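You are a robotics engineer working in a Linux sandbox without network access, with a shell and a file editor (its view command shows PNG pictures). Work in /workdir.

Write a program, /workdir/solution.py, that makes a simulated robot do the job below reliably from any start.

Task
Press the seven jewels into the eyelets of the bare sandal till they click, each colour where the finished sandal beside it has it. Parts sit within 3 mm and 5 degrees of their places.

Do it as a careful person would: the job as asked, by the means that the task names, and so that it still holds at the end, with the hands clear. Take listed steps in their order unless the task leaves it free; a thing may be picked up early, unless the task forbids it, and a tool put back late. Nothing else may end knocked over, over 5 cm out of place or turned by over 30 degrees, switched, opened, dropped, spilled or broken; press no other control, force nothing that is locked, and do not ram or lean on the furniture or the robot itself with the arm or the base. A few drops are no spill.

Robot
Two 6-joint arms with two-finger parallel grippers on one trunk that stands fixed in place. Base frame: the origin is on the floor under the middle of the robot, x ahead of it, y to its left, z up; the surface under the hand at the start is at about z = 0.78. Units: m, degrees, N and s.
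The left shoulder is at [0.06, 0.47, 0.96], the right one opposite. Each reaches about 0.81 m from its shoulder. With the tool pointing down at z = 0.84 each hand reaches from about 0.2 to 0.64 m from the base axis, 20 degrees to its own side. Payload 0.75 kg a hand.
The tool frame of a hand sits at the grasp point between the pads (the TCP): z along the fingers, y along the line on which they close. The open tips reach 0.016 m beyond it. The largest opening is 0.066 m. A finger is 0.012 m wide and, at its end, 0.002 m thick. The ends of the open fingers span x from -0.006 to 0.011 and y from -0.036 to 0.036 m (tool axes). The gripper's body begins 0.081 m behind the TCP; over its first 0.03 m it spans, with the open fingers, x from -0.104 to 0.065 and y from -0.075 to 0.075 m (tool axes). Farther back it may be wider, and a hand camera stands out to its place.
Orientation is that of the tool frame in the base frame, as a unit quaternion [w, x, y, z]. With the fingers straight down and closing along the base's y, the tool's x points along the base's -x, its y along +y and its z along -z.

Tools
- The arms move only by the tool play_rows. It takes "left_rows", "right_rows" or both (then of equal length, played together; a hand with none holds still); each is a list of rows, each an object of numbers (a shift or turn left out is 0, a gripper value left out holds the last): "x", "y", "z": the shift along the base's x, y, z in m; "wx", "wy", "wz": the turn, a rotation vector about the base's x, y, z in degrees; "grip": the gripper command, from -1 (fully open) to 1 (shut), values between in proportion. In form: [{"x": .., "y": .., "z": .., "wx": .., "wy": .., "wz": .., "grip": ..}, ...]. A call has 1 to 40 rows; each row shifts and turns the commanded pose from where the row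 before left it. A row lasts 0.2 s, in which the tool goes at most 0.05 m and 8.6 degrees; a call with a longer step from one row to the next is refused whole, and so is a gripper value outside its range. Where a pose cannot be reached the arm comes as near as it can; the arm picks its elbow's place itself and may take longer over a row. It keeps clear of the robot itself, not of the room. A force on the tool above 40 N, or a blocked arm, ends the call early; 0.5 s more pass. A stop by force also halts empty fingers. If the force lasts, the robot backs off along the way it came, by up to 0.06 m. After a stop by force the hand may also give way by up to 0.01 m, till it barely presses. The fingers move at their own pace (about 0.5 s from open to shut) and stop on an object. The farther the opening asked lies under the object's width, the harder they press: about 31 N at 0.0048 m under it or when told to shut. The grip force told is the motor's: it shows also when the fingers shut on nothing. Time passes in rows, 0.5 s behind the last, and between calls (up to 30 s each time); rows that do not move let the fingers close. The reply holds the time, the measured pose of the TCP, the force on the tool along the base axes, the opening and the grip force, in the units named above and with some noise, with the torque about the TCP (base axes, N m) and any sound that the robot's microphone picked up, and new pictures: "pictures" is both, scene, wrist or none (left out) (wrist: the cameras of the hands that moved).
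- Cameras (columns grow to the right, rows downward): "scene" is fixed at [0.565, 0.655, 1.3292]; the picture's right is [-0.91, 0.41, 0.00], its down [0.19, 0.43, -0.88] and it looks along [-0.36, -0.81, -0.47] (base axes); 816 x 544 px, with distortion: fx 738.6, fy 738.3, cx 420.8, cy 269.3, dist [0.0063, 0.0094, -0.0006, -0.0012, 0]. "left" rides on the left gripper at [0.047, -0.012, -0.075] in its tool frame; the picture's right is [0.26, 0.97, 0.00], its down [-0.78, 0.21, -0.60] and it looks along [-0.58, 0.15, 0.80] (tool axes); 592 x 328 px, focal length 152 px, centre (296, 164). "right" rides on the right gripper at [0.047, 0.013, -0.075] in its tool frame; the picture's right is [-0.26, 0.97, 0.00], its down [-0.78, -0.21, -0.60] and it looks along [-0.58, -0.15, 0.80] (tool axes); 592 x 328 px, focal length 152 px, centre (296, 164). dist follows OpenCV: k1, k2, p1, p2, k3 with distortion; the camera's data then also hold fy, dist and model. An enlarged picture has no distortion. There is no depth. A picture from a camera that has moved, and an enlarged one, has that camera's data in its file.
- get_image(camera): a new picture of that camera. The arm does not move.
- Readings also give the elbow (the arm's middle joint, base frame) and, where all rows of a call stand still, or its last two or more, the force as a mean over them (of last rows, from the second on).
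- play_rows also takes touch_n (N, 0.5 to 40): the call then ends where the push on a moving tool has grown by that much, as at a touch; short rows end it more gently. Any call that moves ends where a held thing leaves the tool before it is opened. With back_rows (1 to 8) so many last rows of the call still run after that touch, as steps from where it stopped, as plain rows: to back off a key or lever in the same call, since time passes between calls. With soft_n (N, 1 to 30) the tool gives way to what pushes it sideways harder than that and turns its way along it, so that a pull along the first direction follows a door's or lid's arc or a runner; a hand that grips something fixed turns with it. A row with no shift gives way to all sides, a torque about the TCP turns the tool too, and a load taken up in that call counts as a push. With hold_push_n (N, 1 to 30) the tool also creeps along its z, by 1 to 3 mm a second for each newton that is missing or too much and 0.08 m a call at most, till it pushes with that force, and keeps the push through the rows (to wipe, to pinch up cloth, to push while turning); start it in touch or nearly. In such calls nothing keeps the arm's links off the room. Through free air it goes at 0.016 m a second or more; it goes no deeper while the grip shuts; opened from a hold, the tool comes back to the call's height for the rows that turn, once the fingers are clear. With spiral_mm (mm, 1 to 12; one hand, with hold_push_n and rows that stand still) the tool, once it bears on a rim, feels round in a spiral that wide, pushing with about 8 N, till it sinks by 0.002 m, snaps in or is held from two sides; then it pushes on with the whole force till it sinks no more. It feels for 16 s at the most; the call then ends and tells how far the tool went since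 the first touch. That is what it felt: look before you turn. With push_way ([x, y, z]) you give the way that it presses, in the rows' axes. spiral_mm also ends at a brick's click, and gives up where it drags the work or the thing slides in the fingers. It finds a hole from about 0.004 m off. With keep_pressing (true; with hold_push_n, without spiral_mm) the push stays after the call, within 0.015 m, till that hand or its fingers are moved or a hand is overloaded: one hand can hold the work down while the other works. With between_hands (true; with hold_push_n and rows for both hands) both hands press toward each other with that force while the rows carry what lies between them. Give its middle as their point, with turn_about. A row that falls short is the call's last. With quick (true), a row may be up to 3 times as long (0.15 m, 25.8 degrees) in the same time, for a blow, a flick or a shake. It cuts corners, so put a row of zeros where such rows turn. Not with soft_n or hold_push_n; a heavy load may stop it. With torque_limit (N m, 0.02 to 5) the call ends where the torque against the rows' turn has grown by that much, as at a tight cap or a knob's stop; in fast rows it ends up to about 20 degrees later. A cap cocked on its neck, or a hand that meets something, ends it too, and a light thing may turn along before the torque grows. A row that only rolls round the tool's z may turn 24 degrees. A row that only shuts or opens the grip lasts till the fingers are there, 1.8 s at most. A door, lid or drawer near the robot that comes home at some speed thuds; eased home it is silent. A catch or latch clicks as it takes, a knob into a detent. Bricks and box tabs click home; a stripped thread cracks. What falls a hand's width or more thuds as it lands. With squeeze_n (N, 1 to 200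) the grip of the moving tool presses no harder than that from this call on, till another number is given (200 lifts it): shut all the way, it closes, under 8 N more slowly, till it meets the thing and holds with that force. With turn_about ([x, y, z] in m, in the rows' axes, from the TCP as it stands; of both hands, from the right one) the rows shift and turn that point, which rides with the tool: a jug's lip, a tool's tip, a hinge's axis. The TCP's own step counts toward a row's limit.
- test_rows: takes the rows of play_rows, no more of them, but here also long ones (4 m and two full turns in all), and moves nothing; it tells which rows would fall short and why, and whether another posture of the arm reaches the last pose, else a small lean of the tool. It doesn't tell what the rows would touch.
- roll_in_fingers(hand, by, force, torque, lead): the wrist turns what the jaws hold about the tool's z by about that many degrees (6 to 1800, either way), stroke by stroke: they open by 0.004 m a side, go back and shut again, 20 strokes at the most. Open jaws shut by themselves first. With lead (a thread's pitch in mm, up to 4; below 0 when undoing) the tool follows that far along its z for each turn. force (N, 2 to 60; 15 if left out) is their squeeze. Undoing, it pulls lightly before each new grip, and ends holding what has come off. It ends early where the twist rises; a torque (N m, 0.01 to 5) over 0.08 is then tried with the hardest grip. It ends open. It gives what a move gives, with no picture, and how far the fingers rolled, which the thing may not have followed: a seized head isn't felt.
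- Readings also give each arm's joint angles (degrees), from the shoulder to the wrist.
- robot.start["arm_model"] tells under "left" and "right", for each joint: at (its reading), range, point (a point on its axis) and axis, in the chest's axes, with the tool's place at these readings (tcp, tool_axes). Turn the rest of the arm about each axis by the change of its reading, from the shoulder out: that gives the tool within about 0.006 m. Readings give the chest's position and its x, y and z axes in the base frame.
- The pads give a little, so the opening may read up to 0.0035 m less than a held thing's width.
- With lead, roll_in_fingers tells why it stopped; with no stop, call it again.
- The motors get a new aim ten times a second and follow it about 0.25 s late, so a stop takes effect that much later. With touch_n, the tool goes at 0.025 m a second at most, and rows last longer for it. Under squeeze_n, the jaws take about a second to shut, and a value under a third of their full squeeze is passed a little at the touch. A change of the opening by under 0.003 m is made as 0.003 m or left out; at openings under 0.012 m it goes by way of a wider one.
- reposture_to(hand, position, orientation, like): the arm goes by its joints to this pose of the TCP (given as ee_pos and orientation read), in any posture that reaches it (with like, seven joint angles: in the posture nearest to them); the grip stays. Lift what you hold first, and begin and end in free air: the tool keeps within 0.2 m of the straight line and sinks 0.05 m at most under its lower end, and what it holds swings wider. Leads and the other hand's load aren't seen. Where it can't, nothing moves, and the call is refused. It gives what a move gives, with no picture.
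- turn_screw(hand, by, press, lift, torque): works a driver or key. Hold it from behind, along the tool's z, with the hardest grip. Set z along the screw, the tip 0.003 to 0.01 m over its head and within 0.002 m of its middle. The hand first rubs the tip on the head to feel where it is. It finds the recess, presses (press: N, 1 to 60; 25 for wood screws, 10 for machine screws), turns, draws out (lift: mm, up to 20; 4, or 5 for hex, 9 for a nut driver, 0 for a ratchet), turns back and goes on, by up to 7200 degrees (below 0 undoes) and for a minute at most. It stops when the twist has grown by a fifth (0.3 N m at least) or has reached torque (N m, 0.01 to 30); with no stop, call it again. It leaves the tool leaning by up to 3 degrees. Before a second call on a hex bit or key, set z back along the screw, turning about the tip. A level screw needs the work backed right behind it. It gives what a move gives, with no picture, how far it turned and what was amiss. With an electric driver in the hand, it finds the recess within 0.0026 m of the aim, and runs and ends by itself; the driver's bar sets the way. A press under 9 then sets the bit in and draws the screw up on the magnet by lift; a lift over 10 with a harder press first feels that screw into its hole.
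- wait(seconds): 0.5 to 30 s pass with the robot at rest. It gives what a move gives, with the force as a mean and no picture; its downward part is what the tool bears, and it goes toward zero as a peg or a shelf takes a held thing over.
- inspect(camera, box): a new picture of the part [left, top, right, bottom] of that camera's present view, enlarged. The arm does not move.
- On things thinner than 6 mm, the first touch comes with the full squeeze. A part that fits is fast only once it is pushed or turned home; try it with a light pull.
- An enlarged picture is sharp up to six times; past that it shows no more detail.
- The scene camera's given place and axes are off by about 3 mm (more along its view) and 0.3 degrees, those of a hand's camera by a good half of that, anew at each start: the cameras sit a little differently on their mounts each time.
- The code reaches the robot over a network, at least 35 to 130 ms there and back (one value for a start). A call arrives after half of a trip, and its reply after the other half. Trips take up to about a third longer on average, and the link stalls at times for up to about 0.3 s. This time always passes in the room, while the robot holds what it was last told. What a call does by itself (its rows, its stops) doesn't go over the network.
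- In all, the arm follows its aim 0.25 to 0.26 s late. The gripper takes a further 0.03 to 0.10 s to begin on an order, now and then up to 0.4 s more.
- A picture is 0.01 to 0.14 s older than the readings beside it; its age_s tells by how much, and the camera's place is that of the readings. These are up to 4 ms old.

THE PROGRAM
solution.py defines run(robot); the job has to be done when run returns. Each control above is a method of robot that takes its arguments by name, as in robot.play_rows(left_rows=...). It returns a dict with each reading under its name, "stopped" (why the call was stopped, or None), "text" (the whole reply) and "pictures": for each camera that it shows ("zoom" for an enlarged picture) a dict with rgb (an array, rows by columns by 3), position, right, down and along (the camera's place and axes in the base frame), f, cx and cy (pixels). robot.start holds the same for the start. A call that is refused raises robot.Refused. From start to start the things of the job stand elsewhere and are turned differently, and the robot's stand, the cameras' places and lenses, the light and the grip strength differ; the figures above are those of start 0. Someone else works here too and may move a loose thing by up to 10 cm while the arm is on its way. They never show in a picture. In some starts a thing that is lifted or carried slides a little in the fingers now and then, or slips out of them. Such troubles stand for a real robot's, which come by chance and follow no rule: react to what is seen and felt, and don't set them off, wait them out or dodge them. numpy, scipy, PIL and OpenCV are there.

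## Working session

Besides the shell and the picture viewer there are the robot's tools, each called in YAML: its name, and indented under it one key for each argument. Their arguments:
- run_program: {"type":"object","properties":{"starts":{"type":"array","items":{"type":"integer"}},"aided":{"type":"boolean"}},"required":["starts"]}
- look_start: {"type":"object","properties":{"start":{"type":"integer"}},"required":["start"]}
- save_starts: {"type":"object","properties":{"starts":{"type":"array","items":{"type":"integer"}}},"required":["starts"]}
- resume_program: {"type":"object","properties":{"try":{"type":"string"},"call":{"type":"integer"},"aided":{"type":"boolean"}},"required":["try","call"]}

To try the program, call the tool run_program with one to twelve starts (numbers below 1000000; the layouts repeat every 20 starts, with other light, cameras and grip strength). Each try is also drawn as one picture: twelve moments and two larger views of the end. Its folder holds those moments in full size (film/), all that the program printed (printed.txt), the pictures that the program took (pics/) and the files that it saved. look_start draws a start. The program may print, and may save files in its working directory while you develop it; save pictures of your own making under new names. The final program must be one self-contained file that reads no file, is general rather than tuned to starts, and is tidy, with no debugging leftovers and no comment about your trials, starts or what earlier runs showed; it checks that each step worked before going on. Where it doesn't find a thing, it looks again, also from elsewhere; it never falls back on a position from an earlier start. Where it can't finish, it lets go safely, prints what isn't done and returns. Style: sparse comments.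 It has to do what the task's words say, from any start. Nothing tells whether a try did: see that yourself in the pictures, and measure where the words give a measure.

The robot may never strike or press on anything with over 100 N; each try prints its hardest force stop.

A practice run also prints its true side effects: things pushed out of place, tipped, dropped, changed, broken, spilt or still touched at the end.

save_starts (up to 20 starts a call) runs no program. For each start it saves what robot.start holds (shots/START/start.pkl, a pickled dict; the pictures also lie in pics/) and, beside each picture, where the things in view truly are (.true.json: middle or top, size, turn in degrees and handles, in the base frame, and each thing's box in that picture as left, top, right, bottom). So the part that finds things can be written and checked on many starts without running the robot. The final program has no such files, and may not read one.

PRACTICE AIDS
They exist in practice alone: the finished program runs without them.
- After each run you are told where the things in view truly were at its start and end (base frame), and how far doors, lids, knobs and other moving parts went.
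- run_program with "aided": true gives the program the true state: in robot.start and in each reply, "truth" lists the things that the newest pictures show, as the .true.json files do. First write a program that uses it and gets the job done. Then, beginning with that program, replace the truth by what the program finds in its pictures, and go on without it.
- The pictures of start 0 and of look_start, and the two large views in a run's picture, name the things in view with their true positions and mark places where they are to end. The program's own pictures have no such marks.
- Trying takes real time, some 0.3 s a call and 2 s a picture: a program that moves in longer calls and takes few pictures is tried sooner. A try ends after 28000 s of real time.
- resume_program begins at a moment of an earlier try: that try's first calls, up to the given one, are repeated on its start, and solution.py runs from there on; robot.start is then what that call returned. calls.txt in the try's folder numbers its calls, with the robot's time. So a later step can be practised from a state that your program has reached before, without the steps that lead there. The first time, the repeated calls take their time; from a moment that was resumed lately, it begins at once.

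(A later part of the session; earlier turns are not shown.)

```bash
cd /workdir && cat src/a_base.py src/b_view.py src/c_arm.py
```

```text
import contextlib
import copy
import functools
import itertools

import cv2
import numpy as np
from scipy.optimize import least_squares
from scipy.spatial.transform import Rotation

MM = 1e-3
AHEAD, LEFT, UP = np.eye(3)
DOWN = np.diag([-1.0, 1.0, -1.0])
TABLE = 0.78


class Failed(Exception):
    """A step did not work."""


class NotFound(Failed):
    """A search all over the table was in vain."""


def unit(v):
    v = np.asarray(v, float)
    return v / np.maximum(np.linalg.norm(v, axis=-1, keepdims=True), 1e-12)


def norm(v):
    return float(np.linalg.norm(v))


def cross(a, b):
    return np.array([a[1] * b[2] - a[2] * b[1], a[2] * b[0] - a[0] * b[2], a[0] * b[1] - a[1] * b[0]])


def turn(w):
    return cv2.Rodrigues(np.array(w, float))[0]


def about(axis, degrees):
    return turn(unit(axis) * np.radians(degrees))


def turn_of(R):
    return Rotation.from_matrix(R).as_rotvec()


def angle(a, b):
    return float(np.degrees(np.arccos(np.clip(unit(a) @ unit(b), -1, 1))))


def turn_onto(a, b):
    """Smallest rotation that takes direction a to direction b."""
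    w = cross(unit(a), unit(b))
    return about(w if norm(w) > 1e-9 else frame_along(a)[:, 0], angle(a, b))


def frame_along(z, x_hint=None):
    z = unit(z)
    if x_hint is None or norm(cross(z, x_hint)) < 1e-6:
        x_hint = np.eye(3)[np.argmin(np.abs(z))]
    y = unit(cross(z, x_hint))
    return np.column_stack([cross(y, z), y, z])


class Pose:
    def __init__(self, R=np.eye(3), p=(0, 0, 0)):
        self.R, self.p = np.array(R, float), np.array(p, float)

    def __call__(self, points):
        return np.asarray(points) @ self.R.T + self.p

    def __mul__(self, other):
        return Pose(self.R @ other.R, self(other.p))

    def inv(self):
        return Pose(self.R.T, -self.R.T @ self.p)

    def shifted(self, d):
        return Pose(self.R, self.p + d)

    def to(self, other):
        """Shift and rotation vector that lead to the other pose."""
        return np.r_[other.p - self.p, turn_of(other.R @ self.R.T)]

    def moved(self, step):
        return Pose(turn(step[3:]) @ self.R, self.p + step[:3])

    @property
    def z(self):
        return self.R[:, 2]


def level(pose):
    return Pose(turn_onto(pose.z, UP) @ pose.R, pose.p)


def pose_of_picture(pic):
    R = np.column_stack([pic["right"], pic["down"], pic["along"]])
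    return Pose(Rotation.from_matrix(R).as_matrix(), pic["position"])


# ---------------------------------------------------------------- pictures

def plain_tones(rgb, light):
    return rgb @ np.float32([[0.15, 0.15, 0.08], [0.8, -0.8, 0.0], [0.4, 0.4, -0.8]]).T / (light[..., None] + 40)


def ratio_tones(rgb, light):
    """Brass that mirrors a dark ground keeps its outline only in the ratios of the colours."""
    return np.log(rgb + 15) @ np.float32([[0.08, 0.08, 0.04], [0.6, -0.6, 0.0], [0.24, 0.36, -0.6]]).T


class View:
    """A picture with its camera's pose, and a mask of what the own fingers hide."""

    def __init__(self, rgb, f, centre, pose):
        self.raw, self.f, self.c, self.pose = rgb, float(f), np.array(centre, float), pose
        self.rgb = cv2.GaussianBlur(rgb.astype(np.float32), (0, 0), 0.7)
        self.size = np.array(rgb.shape[1::-1])
        self.hidden = np.zeros(rgb.shape[:2], np.uint8)
        self.tones = plain_tones

    def project(self, X):
        d = (np.asarray(X) - self.pose.p) @ self.pose.R
        return d[..., :2] / np.maximum(d[..., 2:], 1e-4) * self.f + self.c

    def depth(self, X):
        return (np.asarray(X) - self.pose.p) @ self.pose.z

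    def ray(self, uv):
        d = (np.asarray(uv, float) - self.c) / self.f
        return unit(np.concatenate([d, np.ones_like(d[..., :1])], -1) @ self.pose.R.T)

    def on_level(self, uv, z):
        d = self.ray(uv)
        return self.pose.p + d * (z - self.pose.p[2]) / np.minimum(d[..., 2:], -0.05)

    def sample(self, uv, image=None):
        uv = np.asarray(uv, np.float32) - 0.5
        flat = uv if uv.ndim == 3 else uv.reshape(1, -1, 2)
        out = cv2.remap(self.rgb if image is None else image, flat, None, cv2.INTER_LINEAR,
                        borderMode=cv2.BORDER_REPLICATE)
        return out if uv.ndim == 3 else out[0]

    def sees(self, uv, margin=2):
        inside = ((uv > margin) & (uv < self.size - margin)).all(-1)
        ij = np.clip(uv, 0, self.size - 1).astype(int)
        return inside & (self.hidden[ij[..., 1], ij[..., 0]] == 0)

    def hide(self, corners, margin=1.0 * MM):
        hull = cv2.convexHull(np.clip(self.project(corners), -2e4, 2e4).astype(np.int32))
        cv2.fillConvexPoly(self.hidden, hull, 1)
        cv2.polylines(self.hidden, [hull], True, 1, int(2 * margin * self.f / max(self.depth(corners).max(), 0.02)) + 1)

    def warped(self, homography, size):
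        """Picture and mask of what is unseen, for a mapping from new pixels to own ones."""
        half = np.array([[1, 0, 0.5], [0, 1, 0.5], [0, 0, 1]])
        H = np.linalg.inv(half) @ homography @ half
        flags = cv2.INTER_LINEAR | cv2.WARP_INVERSE_MAP
        rgb = cv2.warpPerspective(self.rgb, H, size, flags=flags, borderMode=cv2.BORDER_REPLICATE)
        return rgb, cv2.warpPerspective(self.hidden, H, size, flags=flags, borderValue=1)

    def matrix(self):
        return np.array([[self.f, 0, self.c[0]], [0, self.f, self.c[1]], [0, 0, 1]])

    def facing(self, X, metres_a_pixel, side):
        """The surroundings of X as a camera pointed straight at it would show them."""
        d = X - self.pose.p
        pose = Pose(frame_along(d, self.pose.R[:, 0]), self.pose.p)
        f = norm(d) / metres_a_pixel
        K = np.array([[f, 0, side / 2], [0, f, side / 2], [0, 0, 1]])
        shrink = self.f / self.depth(X) * metres_a_pixel
        source = self
        if shrink > 1.5:
            source = View(cv2.GaussianBlur(self.rgb, (0, 0), 0.35 * shrink), self.f, self.c, self.pose)
            source.hidden = self.hidden
        rgb, hidden = source.warped(self.matrix() @ self.pose.R.T @ pose.R @ np.linalg.inv(K), (side, side))
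        out = View(rgb, f, (side / 2, side / 2), pose)
        out.rgb, out.hidden = rgb, hidden
        return out

    def plan(self, z, corner, metres_a_pixel, size):
        """Top view of the level z; columns run along x and rows along y."""
        M = np.array([[metres_a_pixel, 0, corner[0]], [0, metres_a_pixel, corner[1]], [0, 0, z]])
        M[:, 2] -= self.pose.p
        rgb, hidden = self.warped(self.matrix() @ self.pose.R.T @ M, size)
        j, i = np.meshgrid(np.arange(size[0]), np.arange(size[1]))
        ahead = self.pose.z @ M
        return rgb, (hidden > 0) | (ahead[0] * j + ahead[1] * i + ahead[2] < 0.02)


def nearest_edges(view, X, tangent, reach):
    """For outline points: pixel, normal, offset of the best colour edge along it, and its strength."""
    uv = view.project(X)
    t = unit(view.project(X + 1e-4 * tangent) - uv)
    n = np.column_stack([-t[:, 1], t[:, 0]])
    step = max(0.5, reach / 10)
    s = np.arange(-reach - step, reach + 1.01 * step, step)
    at = uv[:, None] + n[:, None] * s[None, :, None]
    gap = max(0.75, 0.7 * step) * n[:, None]
    side = 1.2 * t[:, None]
    a, b = ((view.sample(at + d + side) + view.sample(at + d - side)) / 2 for d in (gap, -gap))
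    light = (a + b).mean(axis=(1, 2))[:, None] / 2
    g = np.linalg.norm(view.tones(a, light) - view.tones(b, light), axis=2)
    peak = (g[:, 1:-1] >= g[:, :-2]) & (g[:, 1:-1] >= g[:, 2:])
    k = 1 + np.argmax(peak * np.sqrt(g[:, 1:-1]) * np.exp(-0.7 * (s[1:-1] / reach) ** 2), axis=1)
    i = np.arange(len(X))
    lo, mid, hi = g[i, k - 1], g[i, k], g[i, k + 1]
    offset = s[k] + step * np.clip(0.5 * (lo - hi) / np.minimum(lo - 2 * mid + hi, -1e-6), -1, 1)
    strength = mid * peak[i, k - 1] * view.sees(uv) * view.sees(uv + n * offset[:, None])
    return uv, n, offset, strength


def fit_outline(view, outline, pose, spread, reaches, prior=None):
    """Rigid pose whose outline lies on the picture's edges, and the share of it that does.

    outline(eye) gives points, tangents and weights as seen from eye in the model's frame;
    spread holds the six standard deviations around the prior pose, in the base's axes."""
    prior = prior or pose
    stiff = np.diag(1 / np.asarray(spread, float) ** 2)
    for reach in reaches:
        X, T, w = outline(pose.inv()(view.pose.p))
        X = pose(X)
        uv, n, offset, strength = nearest_edges(view, X, T @ pose.R.T, reach)
        d = (X - view.pose.p) @ view.pose.R
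        lift = np.column_stack([n, -(n * d[:, :2]).sum(1) / d[:, 2]]) * (view.f / d[:, 2:]) @ view.pose.R.T
        J = np.hstack([lift, np.cross(X - pose.p, lift)])
        w = w * np.clip(strength / 0.06, 0, 1)
        back = pose.to(prior)
        step = np.zeros(6)
        for width in (reach, 0.5 * reach, 0.3 * reach):
            width = max(width, 0.7)
            k = w / (1 + ((offset - J @ step) / width) ** 2) ** 2 / max(1.0, 0.1 * reach ** 2)
            step = np.linalg.solve(J.T @ (k[:, None] * J) + stiff, J.T @ (k * offset) + stiff @ back)
        pose = pose.moved(step)
    return pose, support(view, outline, pose)


def support(view, outline, pose, least=0.4):
    """Share of the outline in sight that lies on edges; less in sight than least counts against it."""
    X, T, w = outline(pose.inv()(view.pose.p))
    uv, _, offset, strength = nearest_edges(view, pose(X), T @ pose.R.T, 2.5)
    seen = w * view.sees(uv)
    good = np.clip(strength / 0.06, 0, 1) / (1 + (offset / 1.2) ** 4)
    return float((seen * good).sum() / max(seen.sum(), least * w.sum()))


SECTORS = 8


def sector_of(tangents):
    return np.round(np.arctan2(tangents[:, 0], -tangents[:, 1]) / np.pi * SECTORS).astype(int) % SECTORS


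def edge_sectors(rgb, hidden, tones=plain_tones):
    """Strength of edges, by the direction across them."""
    tone = tones(rgb, cv2.blur(rgb.mean(2), (9, 9)))
    gx, gy = cv2.Sobel(tone, -1, 1, 0) / 4, cv2.Sobel(tone, -1, 0, 1) / 4
    xx, yy, xy = (gx * gx).sum(2), (gy * gy).sum(2), (gx * gy).sum(2)
    strength, across = np.sqrt(xx + yy), 0.5 * np.arctan2(2 * xy, xx - yy)
    strength = strength / (strength + 0.06) * (strength > 0.8 * cv2.blur(strength, (5, 5)))
    return [np.where(hidden, 0.25, strength * np.cos(across - k * np.pi / SECTORS) ** 8).astype(np.float32)
            for k in range(SECTORS)]


def shifted(image, d):
    return cv2.warpAffine(image, np.float32([[1, 0, -d[0]], [0, 1, -d[1]]]), image.shape[::-1])


def fit_parts(view, parts, guess, within, spread):
    """Pose of a rigid thing whose separate parts, given by parts(eye), are each sought first."""
    pieces = parts(guess.inv()(view.pose.p))
    centres = np.array([X.mean(0) for X, _, _ in pieces])
    pixel, reach = 0.5 * MM, int(within / 0.5e-3) + 8
    near = view.facing(guess(centres.mean(0)), pixel, 2 * (reach + 130))
    edges = edge_sectors(near.rgb, near.hidden > 0)
    maps = []
    for X, T, _ in pieces:
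        uv = near.project(guess(X))
        sectors = sector_of(near.project(guess(X + 1e-4 * T)) - uv)
        corners = np.clip(uv, reach, near.size - reach - 1).astype(int) - reach
        maps.append(sum(edges[s][v:v + 2 * reach + 1, u:u + 2 * reach + 1] for (u, v), s in zip(corners, sectors)) / len(X))
    loose = [cv2.GaussianBlur(cv2.dilate(m, np.ones((5, 5))), (0, 0), 1) for m in maps]
    spots = near.project(guess(centres))
    arms = spots - spots.mean(0)
    options = []
    for roll in np.unique(np.round(np.linspace(-2, 2, 9) * spread[5], 2)):
        for growth in np.linspace(-1.3, 1.3, 7) * within / view.depth(guess.p):
            moves = growth * arms + roll * arms[:, ::-1] * [-1, 1]
            _, score, _, at = cv2.minMaxLoc(sum(shifted(m, d) for m, d in zip(loose, moves)))
            options.append((score, at + moves))
    found, trust = [], []
    v, u = np.mgrid[:2 * reach + 1, :2 * reach + 1]
    for m, spot, at in zip(maps, spots, max(options, key=lambda option: option[0])[1]):
        _, score, _, peak = cv2.minMaxLoc(m * (np.hypot(u - at[0], v - at[1]) < 5))
        found.append(spot + peak - reach)
        trust.append(max(score - 0.27, 0.0) * 4)

    def misfit(step):
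        gaps = (near.project(guess.moved(step)(centres)) - found) * np.array(trust)[:, None]
        return np.r_[gaps.ravel(), step / spread]

    pose = guess.moved(least_squares(misfit, np.zeros(6), loss="soft_l1", x_scale=spread).x)
    reaches = [max(2.0, r * MM * view.f / view.depth(pose.p)) for r in (1.2, 1.0, 0.7, 0.5, 0.4)]
    return fit_outline(view, lambda eye: joined(parts(eye)), pose, spread, reaches, guess)


def circle(centre, radius, count):
    a = np.arange(count) * 2 * np.pi / count
    ring = np.column_stack([np.cos(a), np.sin(a), 0 * a])
    return centre + radius * ring, np.column_stack([-ring[:, 1], ring[:, 0], 0 * a]), np.ones(count)


def line(a, b, count):
    a, b = np.asarray(a, float), np.asarray(b, float)
    s = (np.arange(count)[:, None] + 0.5) / count
    return a + s * (b - a), np.tile(unit(b - a), (count, 1)), np.ones(count)


def joined(parts):
    return tuple(np.concatenate(column) for column in zip(*parts))


# ---------------------------------------------------------------- arms

JOINTS = [0, 1, 3, 4, 5, 6]
STIFFNESS = np.array([45.0, 148.0, 130.0, 20.0, 20.0, 20.0])
FULL_OPENING = 0.066


class Chain:
    """Kinematics of one arm."""

    def __init__(self, model, chest):
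        self.at = np.radians(np.array(model["at"])[JOINTS])
        self.range = np.radians(np.array(model["range"])[JOINTS])
        self.points = chest(np.array(model["point"])[JOINTS])
        self.axes = unit(np.array(model["axis"])[JOINTS]) @ chest.R.T
        self.tool = chest * Pose(Rotation.from_matrix(np.array(model["tool_axes"]).T).as_matrix(), model["tcp"])
        self.shoulder = self.points[1]

    def forward(self, q):
        R, t, points, axes = np.eye(3), np.zeros(3), [], []
        for point, axis, change in zip(self.points, self.axes, q - self.at):
            points.append(R @ point + t)
            axes.append(R @ axis)
            R = R @ turn(axis * change)
            t = points[-1] - R @ point
        pose = Pose(R, t) * self.tool
        return pose, np.vstack([np.cross(axes, pose.p - np.array(points)).T, np.transpose(axes)])

    def inverse(self, pose, q):
        """Joint angles for the pose, found from q on, and what remains of the way."""
        q = np.array(q, float)
        for _ in range(40):
            now, J = self.forward(q)
            miss = now.to(pose)
            if np.abs(miss).max() < 1e-6:
                break
            step = np.linalg.solve(J.T @ J + (1e-7 + 0.01 * miss @ miss) * np.eye(6), J.T @ miss)
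            q += step / max(1.0, np.abs(step).max() / 0.5)
        return q, norm(miss)

    def posture(self, pose):
        """Elbow-up joint angles for the pose, or None if it is not well within reach."""
        wrist = pose.p - 0.2 * pose.z - self.shoulder
        if norm(wrist) > 0.66:
            return None
        before = self.tool.p - 0.2 * self.tool.z - self.shoulder
        swing = np.arctan2(wrist[1], wrist[0]) - np.arctan2(before[1], before[0])
        q = np.array([self.at[0] + swing * self.axes[0, 2], 0.3, 1.3, 0.0, 1.3, 0.0])
        now = self.forward(q)[0]
        roll = turn_of(now.R.T @ turn_onto(pose.z, now.z) @ pose.R)[2]
        q[5] = roll * np.sign(self.axes[5] @ self.tool.z)
        q, miss = self.inverse(pose, q)
        q[3:] = (q[3:] + np.pi) % (2 * np.pi) - np.pi
        if q[4] < 0:
            q[3:] = q[3] - np.pi * np.sign(q[3]), -q[4], q[5] - np.pi * np.sign(q[5])
        inside = (q > self.range[:, 0] + 0.12).all() and (q < self.range[:, 1] - 0.08).all()
        return q if miss < 1e-4 and inside and q[2] > np.radians(30) and q[4] > np.radians(12) else None


class Arm:
    """Moves one arm exactly, by leading each joint's command by what its friction holds back."""

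    def __init__(self, robot, side, sounds):
        start = robot.start
        self.robot, self.side, self.sounds = robot, side, sounds
        self.chain = Chain(start["arm_model"][side], Pose(np.array(start["chest axes"]).T, start["chest position"]))
        self.lead, self.lean = np.zeros(6), np.zeros(3)
        self.read(start)

    def read(self, reply):
        w, x, y, z = reply[self.side + "_orientation"]
        told = Pose(Rotation.from_quat([x, y, z, w]).as_matrix(), reply[self.side + "_ee_pos"])
        self.pose = self.plumbed(told)
        q = np.radians(np.array(reply[self.side + "_joint angles"])[JOINTS])
        model, J = self.chain.forward(q)
        weight = np.array([9.0, 9.0, 9.0, 1.0, 1.0, 1.0])
        self.q = q + np.linalg.solve(J.T @ (weight[:, None] * J) + np.eye(6), J.T @ (weight * model.to(told)))
        self.width = reply[self.side + "_gripper_width"]
        self.force = np.array(reply.get(self.side + "_mean force", reply[self.side + "_contact_force"]))
        self.hear(reply)

    def hear(self, reply):
        self.sounds.extend(str(reply.get("heard", "")).split(", "))

    @property
    def grounded(self):
        return self.force[2] > 9

    def plane(self, pose):
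        return frame_along(UP, pose.p - self.chain.shoulder)

    def plumbed(self, pose, sign=1):
        """The pose with the hand's lean against its readings put in, or taken out."""
        return Pose(turn(sign * self.plane(pose) @ self.lean) @ pose.R, pose.p)

    def slack(self):
        out = norm((self.pose.p - self.chain.shoulder)[:2])
        return np.radians([0.14, 0.2 + 1.1 * out, 0.4, 0.16, 0.2, 0.1])

    def play(self, poses, grip=None, rest=0, **options):
        rows = []
        for a, b in zip(poses, poses[1:]):
            step = a.to(b)
            parts = int(max(norm(step[:3]) / 0.049, np.degrees(norm(step[3:])) / 8.5)) + 1
            values = np.r_[step[:3], np.degrees(step[3:])] / parts
            rows += [dict(zip(("x", "y", "z", "wx", "wy", "wz"), map(float, values))) for _ in range(parts)]
        rows += [{} for _ in range(rest)]
        if grip is not None:
            rows[0]["grip"] = float(grip)
        for k in range(0, len(rows), 40):
            reply = self.robot.play_rows(**{self.side + "_rows": rows[k:k + 40]}, **options)
            self.read(reply)
            if reply["stopped"]:
                break
        return reply["stopped"]

    def near_posture(self, goal):
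        """Joint angles for a goal close by; joints that hardly need to move are left where they stick."""
        q = self.chain.inverse(goal, self.q)[0]
        stays = np.abs(q - self.q) < np.radians([0.05, 0.05, 0.6, 0.1, 0.05, 0.4])
        J = self.chain.forward(q)[1] * np.array([1, 1, 1, 0.03, 0.03, 0.03])[:, None]
        back = (self.q - q) * stays
        free = J * ~stays
        return q + back - np.linalg.solve(free.T @ free + 1e-5 * np.eye(6), free.T @ J @ back)

    def move(self, goal, pace=0.035, rest=1):
        way, goal = self.pose.to(goal), self.plumbed(goal, -1)
        q0, q1 = self.q, self.chain.posture(goal)
        if q1 is None or (norm(way[:3]) < 0.1 and norm(way[3:]) < 0.5):
            q1 = self.near_posture(goal)
        p0, p1 = self.chain.forward(q0)[0].p, self.chain.forward(q1)[0].p
        count = int(max(norm(p1 - p0) / pace, np.abs(q1 - q0).max() / 0.13)) + 1
        track = [q0]
        for s in np.r_[np.arange(1, count), count - 0.35, count - 0.1, count] / count:
            q = q0 + s * (q1 - q0)
            track.append(self.chain.inverse(Pose(self.chain.forward(q)[0].R, p0 + s * (p1 - p0)), q)[0])
        slack, lead = self.slack(), self.lead
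        aims = [q0 + lead]
        for before, q in zip(track, track[1:]):
            lead = np.clip(lead + 40 * (q - before), -slack, slack)
            if len(aims) == 1:
                aims.append(q0 + 0.5 * (self.lead + lead))
            aims.append(q + lead)
        stopped = self.play([self.chain.forward(q)[0] for q in aims], rest=rest)
        self.lead = aims[-1] - self.q
        if not self.grounded:
            self.lead = np.clip(self.lead, -slack, slack) if norm(q1 - q0) < 0.05 else lead
        if stopped:
            self.lead = np.zeros(6)
            raise Failed(f"the {self.side} arm was stopped ({stopped})")

    def shift(self, step, pace=0.035):
        self.move(self.pose.shifted(step), pace)

    def travel(self, goal, clear=TABLE + 0.125):
        """Goes to the goal at a height that clears the sandals."""
        for pose in (self.pose, goal):
            if pose.p[2] < clear - 0.005:
                self.move(pose.shifted(UP * (clear - pose.p[2])))
        self.move(goal)

    def strain(self, pose):
        """How awkward the pose is: a stretched arm is inexact, and the wrist must keep room to turn."""
        q = self.chain.posture(self.plumbed(pose, -1))
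        if q is None:
            return np.inf
        q = np.degrees(q)
        return 2 * max(0, 58 - q[2]) + 2 * max(0, abs(q[5]) - 160) + max(0, 25 - q[4]) + max(0, abs(q[3]) - 100)

    def touch_down(self, pose):
        """Lowers the hand through the pose till something holds it up, then takes the load off."""
        self.move(pose.shifted(0.012 * UP), pace=0.008)
        for depth in np.arange(-0.006, 0.017, 0.004):
            goal = pose.shifted(-depth * UP)
            self.move(goal, pace=0.003)
            if self.grounded or self.pose.p[2] - goal.p[2] > 0.004:
                break
        self.let_up(self.q + self.lead)

    def press(self, forces):
        """Presses straight down till it snaps, then lets up. Each soft joint is led by just what it will yield."""
        start, aim = self.plumbed(self.pose, -1), self.q + self.lead
        for force in forces:
            sunk = start.p[2] - self.pose.p[2]
            if "snap" in self.sounds or sunk > 0.009:
                break
            q = self.chain.inverse(start.shifted(-sunk * UP), self.q)[0]
            before, aim = aim, q + self.lead - force * self.chain.forward(q)[1][2] / STIFFNESS
            if self.play([self.chain.forward(q)[0] for q in np.linspace(before, aim, 4)], rest=3):
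                return
        self.let_up(aim)

    def let_up(self, aim):
        self.play([self.chain.forward(q)[0] for q in np.linspace(aim, self.q, 4)])
        self.lead = np.zeros(6)
```

```bash
cd /workdir && cat src/d_jewel.py src/e_strap.py src/e_tboard.py
```

```text
# ---------------------------------------------------------------- jewels

# Radius and height of a jewel from the pin's tip to the stone's top, about the middle of its brass cup.
PROFILE = MM * np.array([(0, -11.25), (1.3, -11.25), (2.4, -9.85), (2.4, -8.75), (2.1, -8.25), (2.1, -4.25),
                         (7.3, -4.25), (8, -3.55), (8, 4.25), (6.9, 4.25), (6.6, 6.3), (4.2, 8.1), (0, 8.1)])
BASE, RIM, STONE = 7, 8, 9
HALF_CUP, TOP, PIN_LENGTH = 4.25 * MM, 8.1 * MM, 7 * MM


def radius_at(z):
    return np.interp(z, PROFILE[:, 1] + 1e-8 * np.arange(len(PROFILE)), PROFILE[:, 0], left=-1, right=-1)


def extent(cosine):
    """How far a jewel reaches in a direction that makes this cosine with its axis."""
    return (PROFILE @ [np.sqrt(max(0.0, 1 - cosine ** 2)), cosine]).max()


def jewel_outline(eye):
    """Edges of a jewel that show from eye."""
    far, azimuth = np.hypot(eye[0], eye[1]), np.arctan2(eye[1], eye[0])
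    run = np.diff(PROFILE, axis=0)
    normal = unit(np.column_stack([run[:, 1], -run[:, 0]]))
    level = normal[:, 0] * PROFILE[:-1, 0] + normal[:, 1] * (PROFILE[:-1, 1] - eye[2])
    parts = []
    for k, (r, z) in enumerate(PROFILE[1:-1], 1):
        X, T, w = circle((0, 0, z), r, int(r / 0.13e-3))
        towards = X[:, :2] @ eye[:2] / r
        below, above = normal[k - 1, 0] * towards > level[k - 1], normal[k, 0] * towards > level[k]
        crease = k == STONE or (k == RIM and eye[2] < z) or (k == BASE and eye[2] < -0.5 * far)
        keep = (below | above) if crease else below != above
        parts.append((X[keep], T[keep], w[keep]))
    for k in np.flatnonzero(np.abs(level) < normal[:, 0] * far):
        for sign in (-1, 1):
            a = azimuth + sign * np.arccos(level[k] / (normal[k, 0] * far))
            ends = PROFILE[k:k + 2, [0, 0, 1]] * [np.cos(a), np.sin(a), 1]
            parts.append(line(*ends, int(norm(run[k]) / 0.8e-3 + 0.7)))
    X, T, w = joined(parts)
    path = X[:, None] + unit(eye - X)[:, None] * MM * np.arange(1, 20, 1.3)[:, None]
    shown = ~(np.hypot(path[..., 0], path[..., 1]) < radius_at(path[..., 2]) - 0.15 * MM).any(1)
    return X[shown], T[shown], w[shown]


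def jewel_faces(eye, points):
    """What the lines of sight through these points meet first: 0 nothing, 1 brass, 2 the stone."""
    path = points[:, None] - unit(eye - points)[:, None] * MM * np.arange(-13, 13, 0.4)[:, None]
    inside = np.hypot(path[..., 0], path[..., 1]) < radius_at(path[..., 2])
    height = path[np.arange(len(points)), inside.argmax(1), 2]
    return inside.any(1) * (1 + (height > PROFILE[STONE, 1]))


def brass_map(rgb):
    r, g, b = np.moveaxis(np.log(rgb + 6), -1, 0)
    return np.clip((g - b - 0.25) / 0.8, 0, 1) * np.clip((r - g + 0.12) / 0.12, 0, 1)


GRAIN, STAMP = 0.7 * MM, 41


@functools.lru_cache(maxsize=None)
def jewel_stamps():
    """Look of a jewel for axes spread evenly round a camera: axis, brass filter, edge pixels and their sectors."""
    stamps = []
    grid = (np.mgrid[:STAMP, :STAMP][::-1].reshape(2, -1).T - STAMP // 2) * GRAIN
    for tilt in np.radians(np.arange(0, 181, 18)):
        count = max(1, round(24 * np.sin(tilt)))
        R = about([0, 1, 0], np.degrees(tilt))
        eye = np.array([0, 0, -0.15]) @ R
        faces = jewel_faces(eye, np.column_stack([grid, np.zeros(len(grid))]) @ R).reshape(STAMP, STAMP)
        brass, stone = (faces == 1) * 1.0, (faces == 2) * 1.0
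        around = cv2.dilate(brass + stone, np.ones((7, 7))) - brass + stone
        weights = (brass / brass.sum() - around / around.sum()).astype(np.float32)
        X, T, _ = jewel_outline(eye)
        for roll in np.arange(count) * 360 / count:
            Q = about(UP, roll) @ R
            x, t = X[::2] @ Q.T, T[::2] @ Q.T
            pixels = np.round(x[:, :2] * 0.15 / (0.15 + x[:, 2:]) / GRAIN).astype(int) + STAMP // 2
            spin = cv2.getRotationMatrix2D((STAMP // 2, STAMP // 2), -roll, 1)
            stamps.append((Q[:, 2], cv2.warpAffine(weights, spin, (STAMP, STAMP)), pixels, sector_of(t)))
    return stamps


def jewel_guesses(view, place, within, axis=None, cone=180, count=7):
    """Rough poses of a jewel near place, the likeliest first."""
    span = 2 * int(within / GRAIN) + 1
    near = view.facing(place, GRAIN, span + STAMP - 1)
    hidden = near.hidden > 0
    brass = np.where(hidden, 0.2, brass_map(near.rgb)).astype(np.float32)
    edges = edge_sectors(near.rgb, hidden, ratio_tones)
    found = []
    for direction, weights, pixels, sectors in jewel_stamps():
        direction = near.pose.R @ direction
        if axis is None or angle(direction, axis) < cone:
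            score = sum(edges[s][v:v + span, u:u + span] for (u, v), s in zip(pixels, sectors)) / len(pixels)
            _, best, _, at = cv2.minMaxLoc(score + 0.6 * cv2.matchTemplate(brass, weights, cv2.TM_CCORR))
            spot = near.pose.p + near.ray(np.array(at) + STAMP / 2) * norm(place - near.pose.p)
            found.append((best, Pose(frame_along(direction), spot)))
    picked = []
    for score, pose in sorted(found, key=lambda item: -item[0]):
        if len(picked) < count and all(angle(pose.z, p.z) > 20 or norm(pose.p - p.p) > 5 * MM for _, p in picked):
            picked.append((score, pose))
    return [pose for score, pose in picked if score > 0.7 * picked[0][0]]


class Jewel:
    """A jewel's pose as one picture shows it, with how well it fits and its stone's tone."""

    def __init__(self, view, guess, within, lean, reaches=(2.2, 1.8, 1.4, 1.0, 0.8, 0.6, 0.4, 0.4)):
        pixel = max(norm(guess.p - view.pose.p) / view.f, 0.2 * MM)
        near = view.facing(guess.p, pixel, 2 * int(0.02 / pixel))
        near.tones = ratio_tones
        reaches = [max(2.0, reach * MM / pixel) for reach in reaches]
        self.pose, self.fit = fit_outline(near, jewel_outline, guess, [within] * 3 + [lean] * 3, reaches)
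        self.eye, self.lean = view.pose.p, lean
        points = self.pose.p + (np.mgrid[:STAMP, :STAMP].reshape(2, -1).T - STAMP // 2) * GRAIN @ near.pose.R[:, :2].T
        faces = jewel_faces(self.pose.inv()(self.eye), self.pose.inv()(points))
        uv = near.project(points)
        rgb, seen = near.sample(uv), near.sees(uv)
        stone = seen & (faces == 2)
        self.tone = np.median(rgb[stone], axis=0) if stone.sum() > 40 else None
        shown = float(seen[faces > 0].mean()) if faces.any() else 0.0
        self.score = self.fit - miscoloured(rgb, seen, faces) - max(0.0, 0.6 - shown)


def miscoloured(rgb, seen, faces):
    """Share of a jewel's area that is not brassy where it should be, or brassy where it should not."""
    brass, glare = brass_map(rgb), np.clip((rgb[:, :2].min(1) - 215) / 25, 0, 1)
    cup, stone = seen & (faces == 1), seen & (faces == 2)
    away = cv2.distanceTransform(np.uint8(faces == 0).reshape(STAMP, STAMP), cv2.DIST_L2, 3).ravel()
    ground = np.percentile(np.append(brass[seen & (away > 4)], 0), 80)
    pale = (1 - np.clip(np.maximum(2 * brass, 0.8 * glare)[cup], 0, 1)).sum()
    wrong = max(0.3 * pale, 1.5 * pale - 0.4 * cup.sum() - 0.15 * stone.sum())
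    wrong += np.clip(2 * brass[stone] - 0.6, 0, 1).sum()
    wrong += 1.5 * np.clip(3 * (brass[seen & (away > 1.5) & (away <= 4)] - ground - 0.2), 0, 1).sum()
    return wrong / max(cup.sum() + stone.sum(), 1)


def find_jewel(view, place, within, axis=None, cone=180):
    """The jewel near place that fits best. Seen end-on or poorly, its lean hardly shows, and the expected one is kept."""
    def best_of(starts, lean, *reaches):
        jewels = [Jewel(view, start, 0.015, lean, *reaches) for start in starts]
        for jewel in jewels:
            jewel.score -= 10 * max(0.0, abs(view.depth(jewel.pose.p) - view.depth(place)) - within - 0.012)
        return max(jewels, key=lambda jewel: jewel.score)

    def at_best_distance(jewel):
        while 0.2 < jewel.score < 0.9 and view.depth(place) < 0.25:
            starts = [jewel.pose.shifted(share * (jewel.pose.p - view.pose.p)) for share in (-0.14, -0.07, 0.07, 0.14)]
            other = best_of(starts, jewel.lean, (1.2, 1.0, 0.8, 0.6, 0.4, 0.4))
            if other.score < jewel.score + 0.03:
                return other if other.score > jewel.score else jewel
            jewel = other
        return jewel

    guesses = jewel_guesses(view, place, within, axis, cone)
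    if not guesses:
        return None
    best = at_best_distance(best_of(guesses, 0.5))
    for expected in (UP, -UP) if axis is None else (axis,):
        aslant = 90 - abs(90 - angle(expected, view.pose.p - place))
        favour = 0.0018 * (50 - aslant) * (aslant < 40) + 0.08 * (axis is not None and best.score < 0.66)
        if favour and any(angle(guess.z, expected) < 40 for guess in guesses):
            for guess in jewel_guesses(view, place, within, expected, 14, 1):
                jewel = at_best_distance(best_of([Pose(frame_along(expected), guess.p)], 0.002))
                if jewel.score > best.score - favour:
                    return jewel
    return best


# ---------------------------------------------------------------- sandals

# A strap's frame lies in its middle eyelet, with y towards the toe and z along the eyelets.
EYELETS = MM * np.array([(0, 0, 0), (28, 0, -0.7), (-28, 0, -0.7), (15, 31, -2.3), (-15, 31, -2.3),
                         (15, -31, 2.5), (-15, -31, 2.5)])
PLACES = ("the middle", "the middle right", "the middle left", "the toe right", "the toe left", "the heel right", "the heel left")
RING = 5.6 * MM
SEAT = np.array([0, 0, 4.6 * MM])
STRAP_HEIGHT, INSOLE_HEIGHT = 0.069, 0.027
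ALL_SET, NONE_SET = [True] * len(EYELETS), [False] * len(EYELETS)


def strap_parts(filled, eye):
    """Outlines of a strap's seven places: a jewel where one is set, else the eyelet."""
    parts = []
    for spot, full in zip(EYELETS, filled):
        if full:
            X, T, w = jewel_outline(eye - spot - SEAT)
            head = X[:, 2] > -4.3 * MM
            parts.append((X[head] + spot + SEAT, T[head], 0.4 * w[head]))
        else:
            parts.append(circle(spot, RING, 36))
    return parts


def fit_strap(view, guess, filled, within, lean):
    return fit_parts(view, functools.partial(strap_parts, filled), guess, within, np.array([within] * 3 + [lean] * 3))


def peaks(score, apart, count):
    score, found = score.copy(), []
    for _ in range(count):
        _, best, _, at = cv2.minMaxLoc(score)
        found.append((best, at))
        cv2.circle(score, at, apart, -1e9, -1)
    return found


def strap_guesses(view, place, reach):
    """Rough poses of the patterns of seven light spots on a dark ground near place, the clearest first."""
    pixel = 1.5 * MM
    side = int(2 * reach / pixel)
    corner = place[:2] - reach
    rgb, hidden = view.plan(place[2], corner, pixel, (side, side))
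    light = np.log(rgb.max(2) + 15)
    ground = cv2.morphologyEx(light, cv2.MORPH_OPEN, np.ones((17, 17)))
    spots = np.where(hidden, 0.1, cv2.GaussianBlur(np.minimum(light - ground, 0.8), (0, 0), 2.2)).astype(np.float32)
    between = [(a + b) / 2 for a, b in itertools.combinations(EYELETS, 2) if 0.031 < norm(a - b) < 0.04]
    options = []
    for yaw, scale in itertools.product(range(0, 180, 6), (0.92, 1.0, 1.1)):
        R = about(UP, yaw)[:2] * scale / pixel
        on = np.array([shifted(spots, R @ spot) for spot in EYELETS])
        off = np.mean([shifted(spots, R @ spot) for spot in between], axis=0)
        options.append((on.mean(0) + on.min(0) - 2 * off, yaw, scale))
    scores = np.array([option[0] for option in options])
    guesses = []
    for score, (u, v) in peaks(scores.max(0), 30, 4):
        _, yaw, scale = options[scores[:, v, u].argmax()]
        spot = np.r_[corner + pixel * np.array([u + 0.5, v + 0.5]), place[2]]
        if score > 0.1:
            guesses.append(Pose(about(UP, yaw), view.pose.p + (spot - view.pose.p) / scale))
    return guesses


def toe_ahead(view, strap):
    """How clearly the insole runs on behind the strap rather than ahead of it."""
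    patch = np.array([(x, y, INSOLE_HEIGHT - STRAP_HEIGHT) for x in (-0.012, 0, 0.012) for y in (0.11, 0.125, 0.14)])
    warmth = []
    for sign in (-1, 1):
        uv = view.project(strap(patch * [1, sign, 1]))
        rgb = np.log(view.sample(uv)[view.sees(uv)] + 6)
        warmth.append(np.median(rgb[:, 0] - rgb[:, 2]) if len(rgb) > 2 else None)
    return 0.0 if None in warmth else float(warmth[0] - warmth[1])


def jewel_spots(view, place, reach, count):
    """Places near place that show a round brassy thing of a jewel's size."""
    side = int(2 * reach / MM)
    corner = place[:2] - reach
    rgb, hidden = view.plan(place[2], corner, MM, (side, side))
    rims = []
    for k, edges in enumerate(edge_sectors(rgb, hidden)):
        edges = cv2.GaussianBlur(cv2.dilate(edges, np.ones((3, 3))), (0, 0), 1.5)
        out = 8 * np.array([np.cos(k * np.pi / SECTORS), np.sin(k * np.pi / SECTORS)])
        rims += [shifted(edges, out), shifted(edges, -out)]
    brass = cv2.dilate(cv2.blur(brass_map(rgb), (5, 5)), np.ones((11, 11)))
    score = np.exp(np.log(np.array(rims) + 0.05).mean(0)) * np.minimum(brass, 0.8) * ~hidden
    return [np.r_[corner + MM * (np.array(at) + 0.5), place[2]] for best, at in peaks(score, 15, count) if best > 0.07]


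def bare_eyelets(view, strap):
    """For each place, whether it shows a brass ring round a dark hole."""
    bare = []
    for spot in EYELETS:
        middle, ring = (view.sample(view.project(strap(circle(spot, r, 16)[0]))) for r in (1.5 * MM, 4.4 * MM))
        bare.append(bool(brass_map(ring).mean() > 0.3 and middle.mean() < 0.9 * ring.mean()))
    return bare


def stone_tones(view, strap):
    top = np.vstack([circle(SEAT + 7 * MM * UP, r * MM, 12)[0] for r in (1.5, 3, 4.5)])
    return [np.median(view.sample(view.project(strap(spot + top))), axis=0) for spot in EYELETS]


# ---------------------------------------------------------------- the board

class Block:
    """A flat thing with rounded corners; its frame lies in the middle of its top."""

    def __init__(self, pose, half, radius, margin=0.0):
        self.pose, self.half, self.radius, self.margin = pose, np.array(half), radius, margin

    def beside(self, points):
        d = np.abs(self.pose.inv()(points)[..., :2]) - self.half + self.radius
        return np.linalg.norm(np.maximum(d, 0), axis=-1) + np.minimum(d.max(-1), 0) - self.radius

    def clearance(self, points):
        return np.maximum(self.beside(points) - self.margin, self.pose.inv()(points)[..., 2] - MM)

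    def placed(self, pose):
        return Block(pose * self.pose, self.half, self.radius, self.margin)

    def sides(self, pitch):
        parts = []
        for x, y, R in ((*self.half, 0), (*self.half[::-1], 90), (*self.half, 180), (*self.half[::-1], 270)):
            ends = (self.pose * Pose(about(UP, R)))([(x, self.radius - y, 0), (x, y - self.radius, 0)])
            parts.append(line(*ends, int(2 * y / pitch)))
        return parts


BOARD = Block(Pose(), (0.125, 0.23), 2 * MM)
RACK = Block(Pose(p=(-0.02, -0.165, 0.012)), (0.082, 0.042), 4 * MM)
HOLES = np.array([(x, y, 0) for x in (-0.06, -0.02, 0.02) for y in (-0.022, 0.022)] + [(0.06, 0, 0)])
SAMPLE_ON_BOARD = Pose(p=(0.062, 0.12, 0.058))
TABLE_TOP = Block(Pose(p=(0, 0, -0.012)), (9, 9), 0)
SANDAL = [Block(Pose(p=(0, -0.052, INSOLE_HEIGHT - STRAP_HEIGHT)), (0.036, 0.126), 0.034, 7 * MM),
          Block(Pose(p=(0, 0.005, INSOLE_HEIGHT - STRAP_HEIGHT)), (0.052, 0.07), 0.04, 5 * MM),
          Block(Pose(), (0.048, 0.045), 0.01, 5 * MM)]
BOARD_LINES = joined(BOARD.sides(3 * MM) + RACK.sides(2 * MM) + [circle(h, 2.7 * MM, 12) for h in RACK.pose(HOLES)])


def fit_board(view, guess, within, swing, lean):
    """The board's pose, sought that far round the guess and turned by up to swing degrees, and how well it fits."""
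    pixel = 0.008 * max(view.pose.p[2] - TABLE, 0.15)
    middle = view.on_level(view.size / 2, guess.p[2])
    reach, side = int(within / pixel), int(0.16 / pixel) * 2
    corner = middle[:2] - pixel * (side / 2 + reach)
    X, T, _ = BOARD_LINES
    levels = {z: edge_sectors(*view.plan(guess.p[2] + z, corner, pixel, (side + 2 * reach,) * 2)) for z in set(X[:, 2])}
    levels = {z: [cv2.GaussianBlur(edges - 0.25, (0, 0), 1.2) for edges in sectors] for z, sectors in levels.items()}
    options = []
    for yaw in range(-swing, swing + 1, 2):
        pose = guess * RACK.pose * Pose(about(UP, yaw)) * RACK.pose.inv()
        pixels = ((pose(X)[:, :2] - corner) / pixel).astype(int) - reach
        score = np.zeros((2 * reach, 2 * reach), np.float32)
        for (u, v), sector, z in zip(pixels, sector_of(T @ pose.R.T), X[:, 2]):
            if 0 <= min(u, v) and max(u, v) < side:
                score += levels[z][sector][v:v + 2 * reach, u:u + 2 * reach]
        _, best, _, at = cv2.minMaxLoc(score)
        options.append((best, pose.shifted(np.r_[(np.array(at) - reach) * pixel, 0])))
    pose = max(options, key=lambda option: option[0])[1]
    return fit_outline(view, lambda eye: BOARD_LINES, pose, [0.01] * 3 + [lean] * 3, [8, 6, 5, 4, 3, 2, 2])


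def settled(jewel):
    """A jewel that seems nearly upright or upside down stands just so."""
    pole = np.copysign(1, jewel.z[2]) * UP
    return Pose(frame_along(pole), jewel.p) if angle(jewel.z, pole) < 15 else jewel


def lowest(jewel):
    """Height of what the jewel lies on, or of the rim of the hole that it stands in."""
    if angle(jewel.z, UP) < 25:
        return jewel.p[2] - HALF_CUP
    return jewel.p[2] - extent(-jewel.z[2])


def blocks_round(jewel, eye, blocks):
    """The blocks that rise above a jewel's ground, moved along the line of sight till it rests on that ground."""
    sight, places = unit(jewel.p - eye), []
    for ground in blocks:
        depth = (jewel.p[2] - lowest(jewel) - ground.pose.inv()(jewel.p)[2]) / (sight @ ground.pose.z)
        place = jewel.p + depth * sight
        higher = [block for block in blocks if ground.pose.inv()(block.pose.p)[2] > 3 * MM]
        amiss = max([0.0, ground.beside(place)] + [4 * MM - block.beside(place) for block in higher])
        places.append((abs(depth) + 6 * amiss, jewel.p - place, higher))
    _, shift, higher = min(places, key=lambda item: item[0])
    return [block.placed(Pose(p=shift)) for block in higher]
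```

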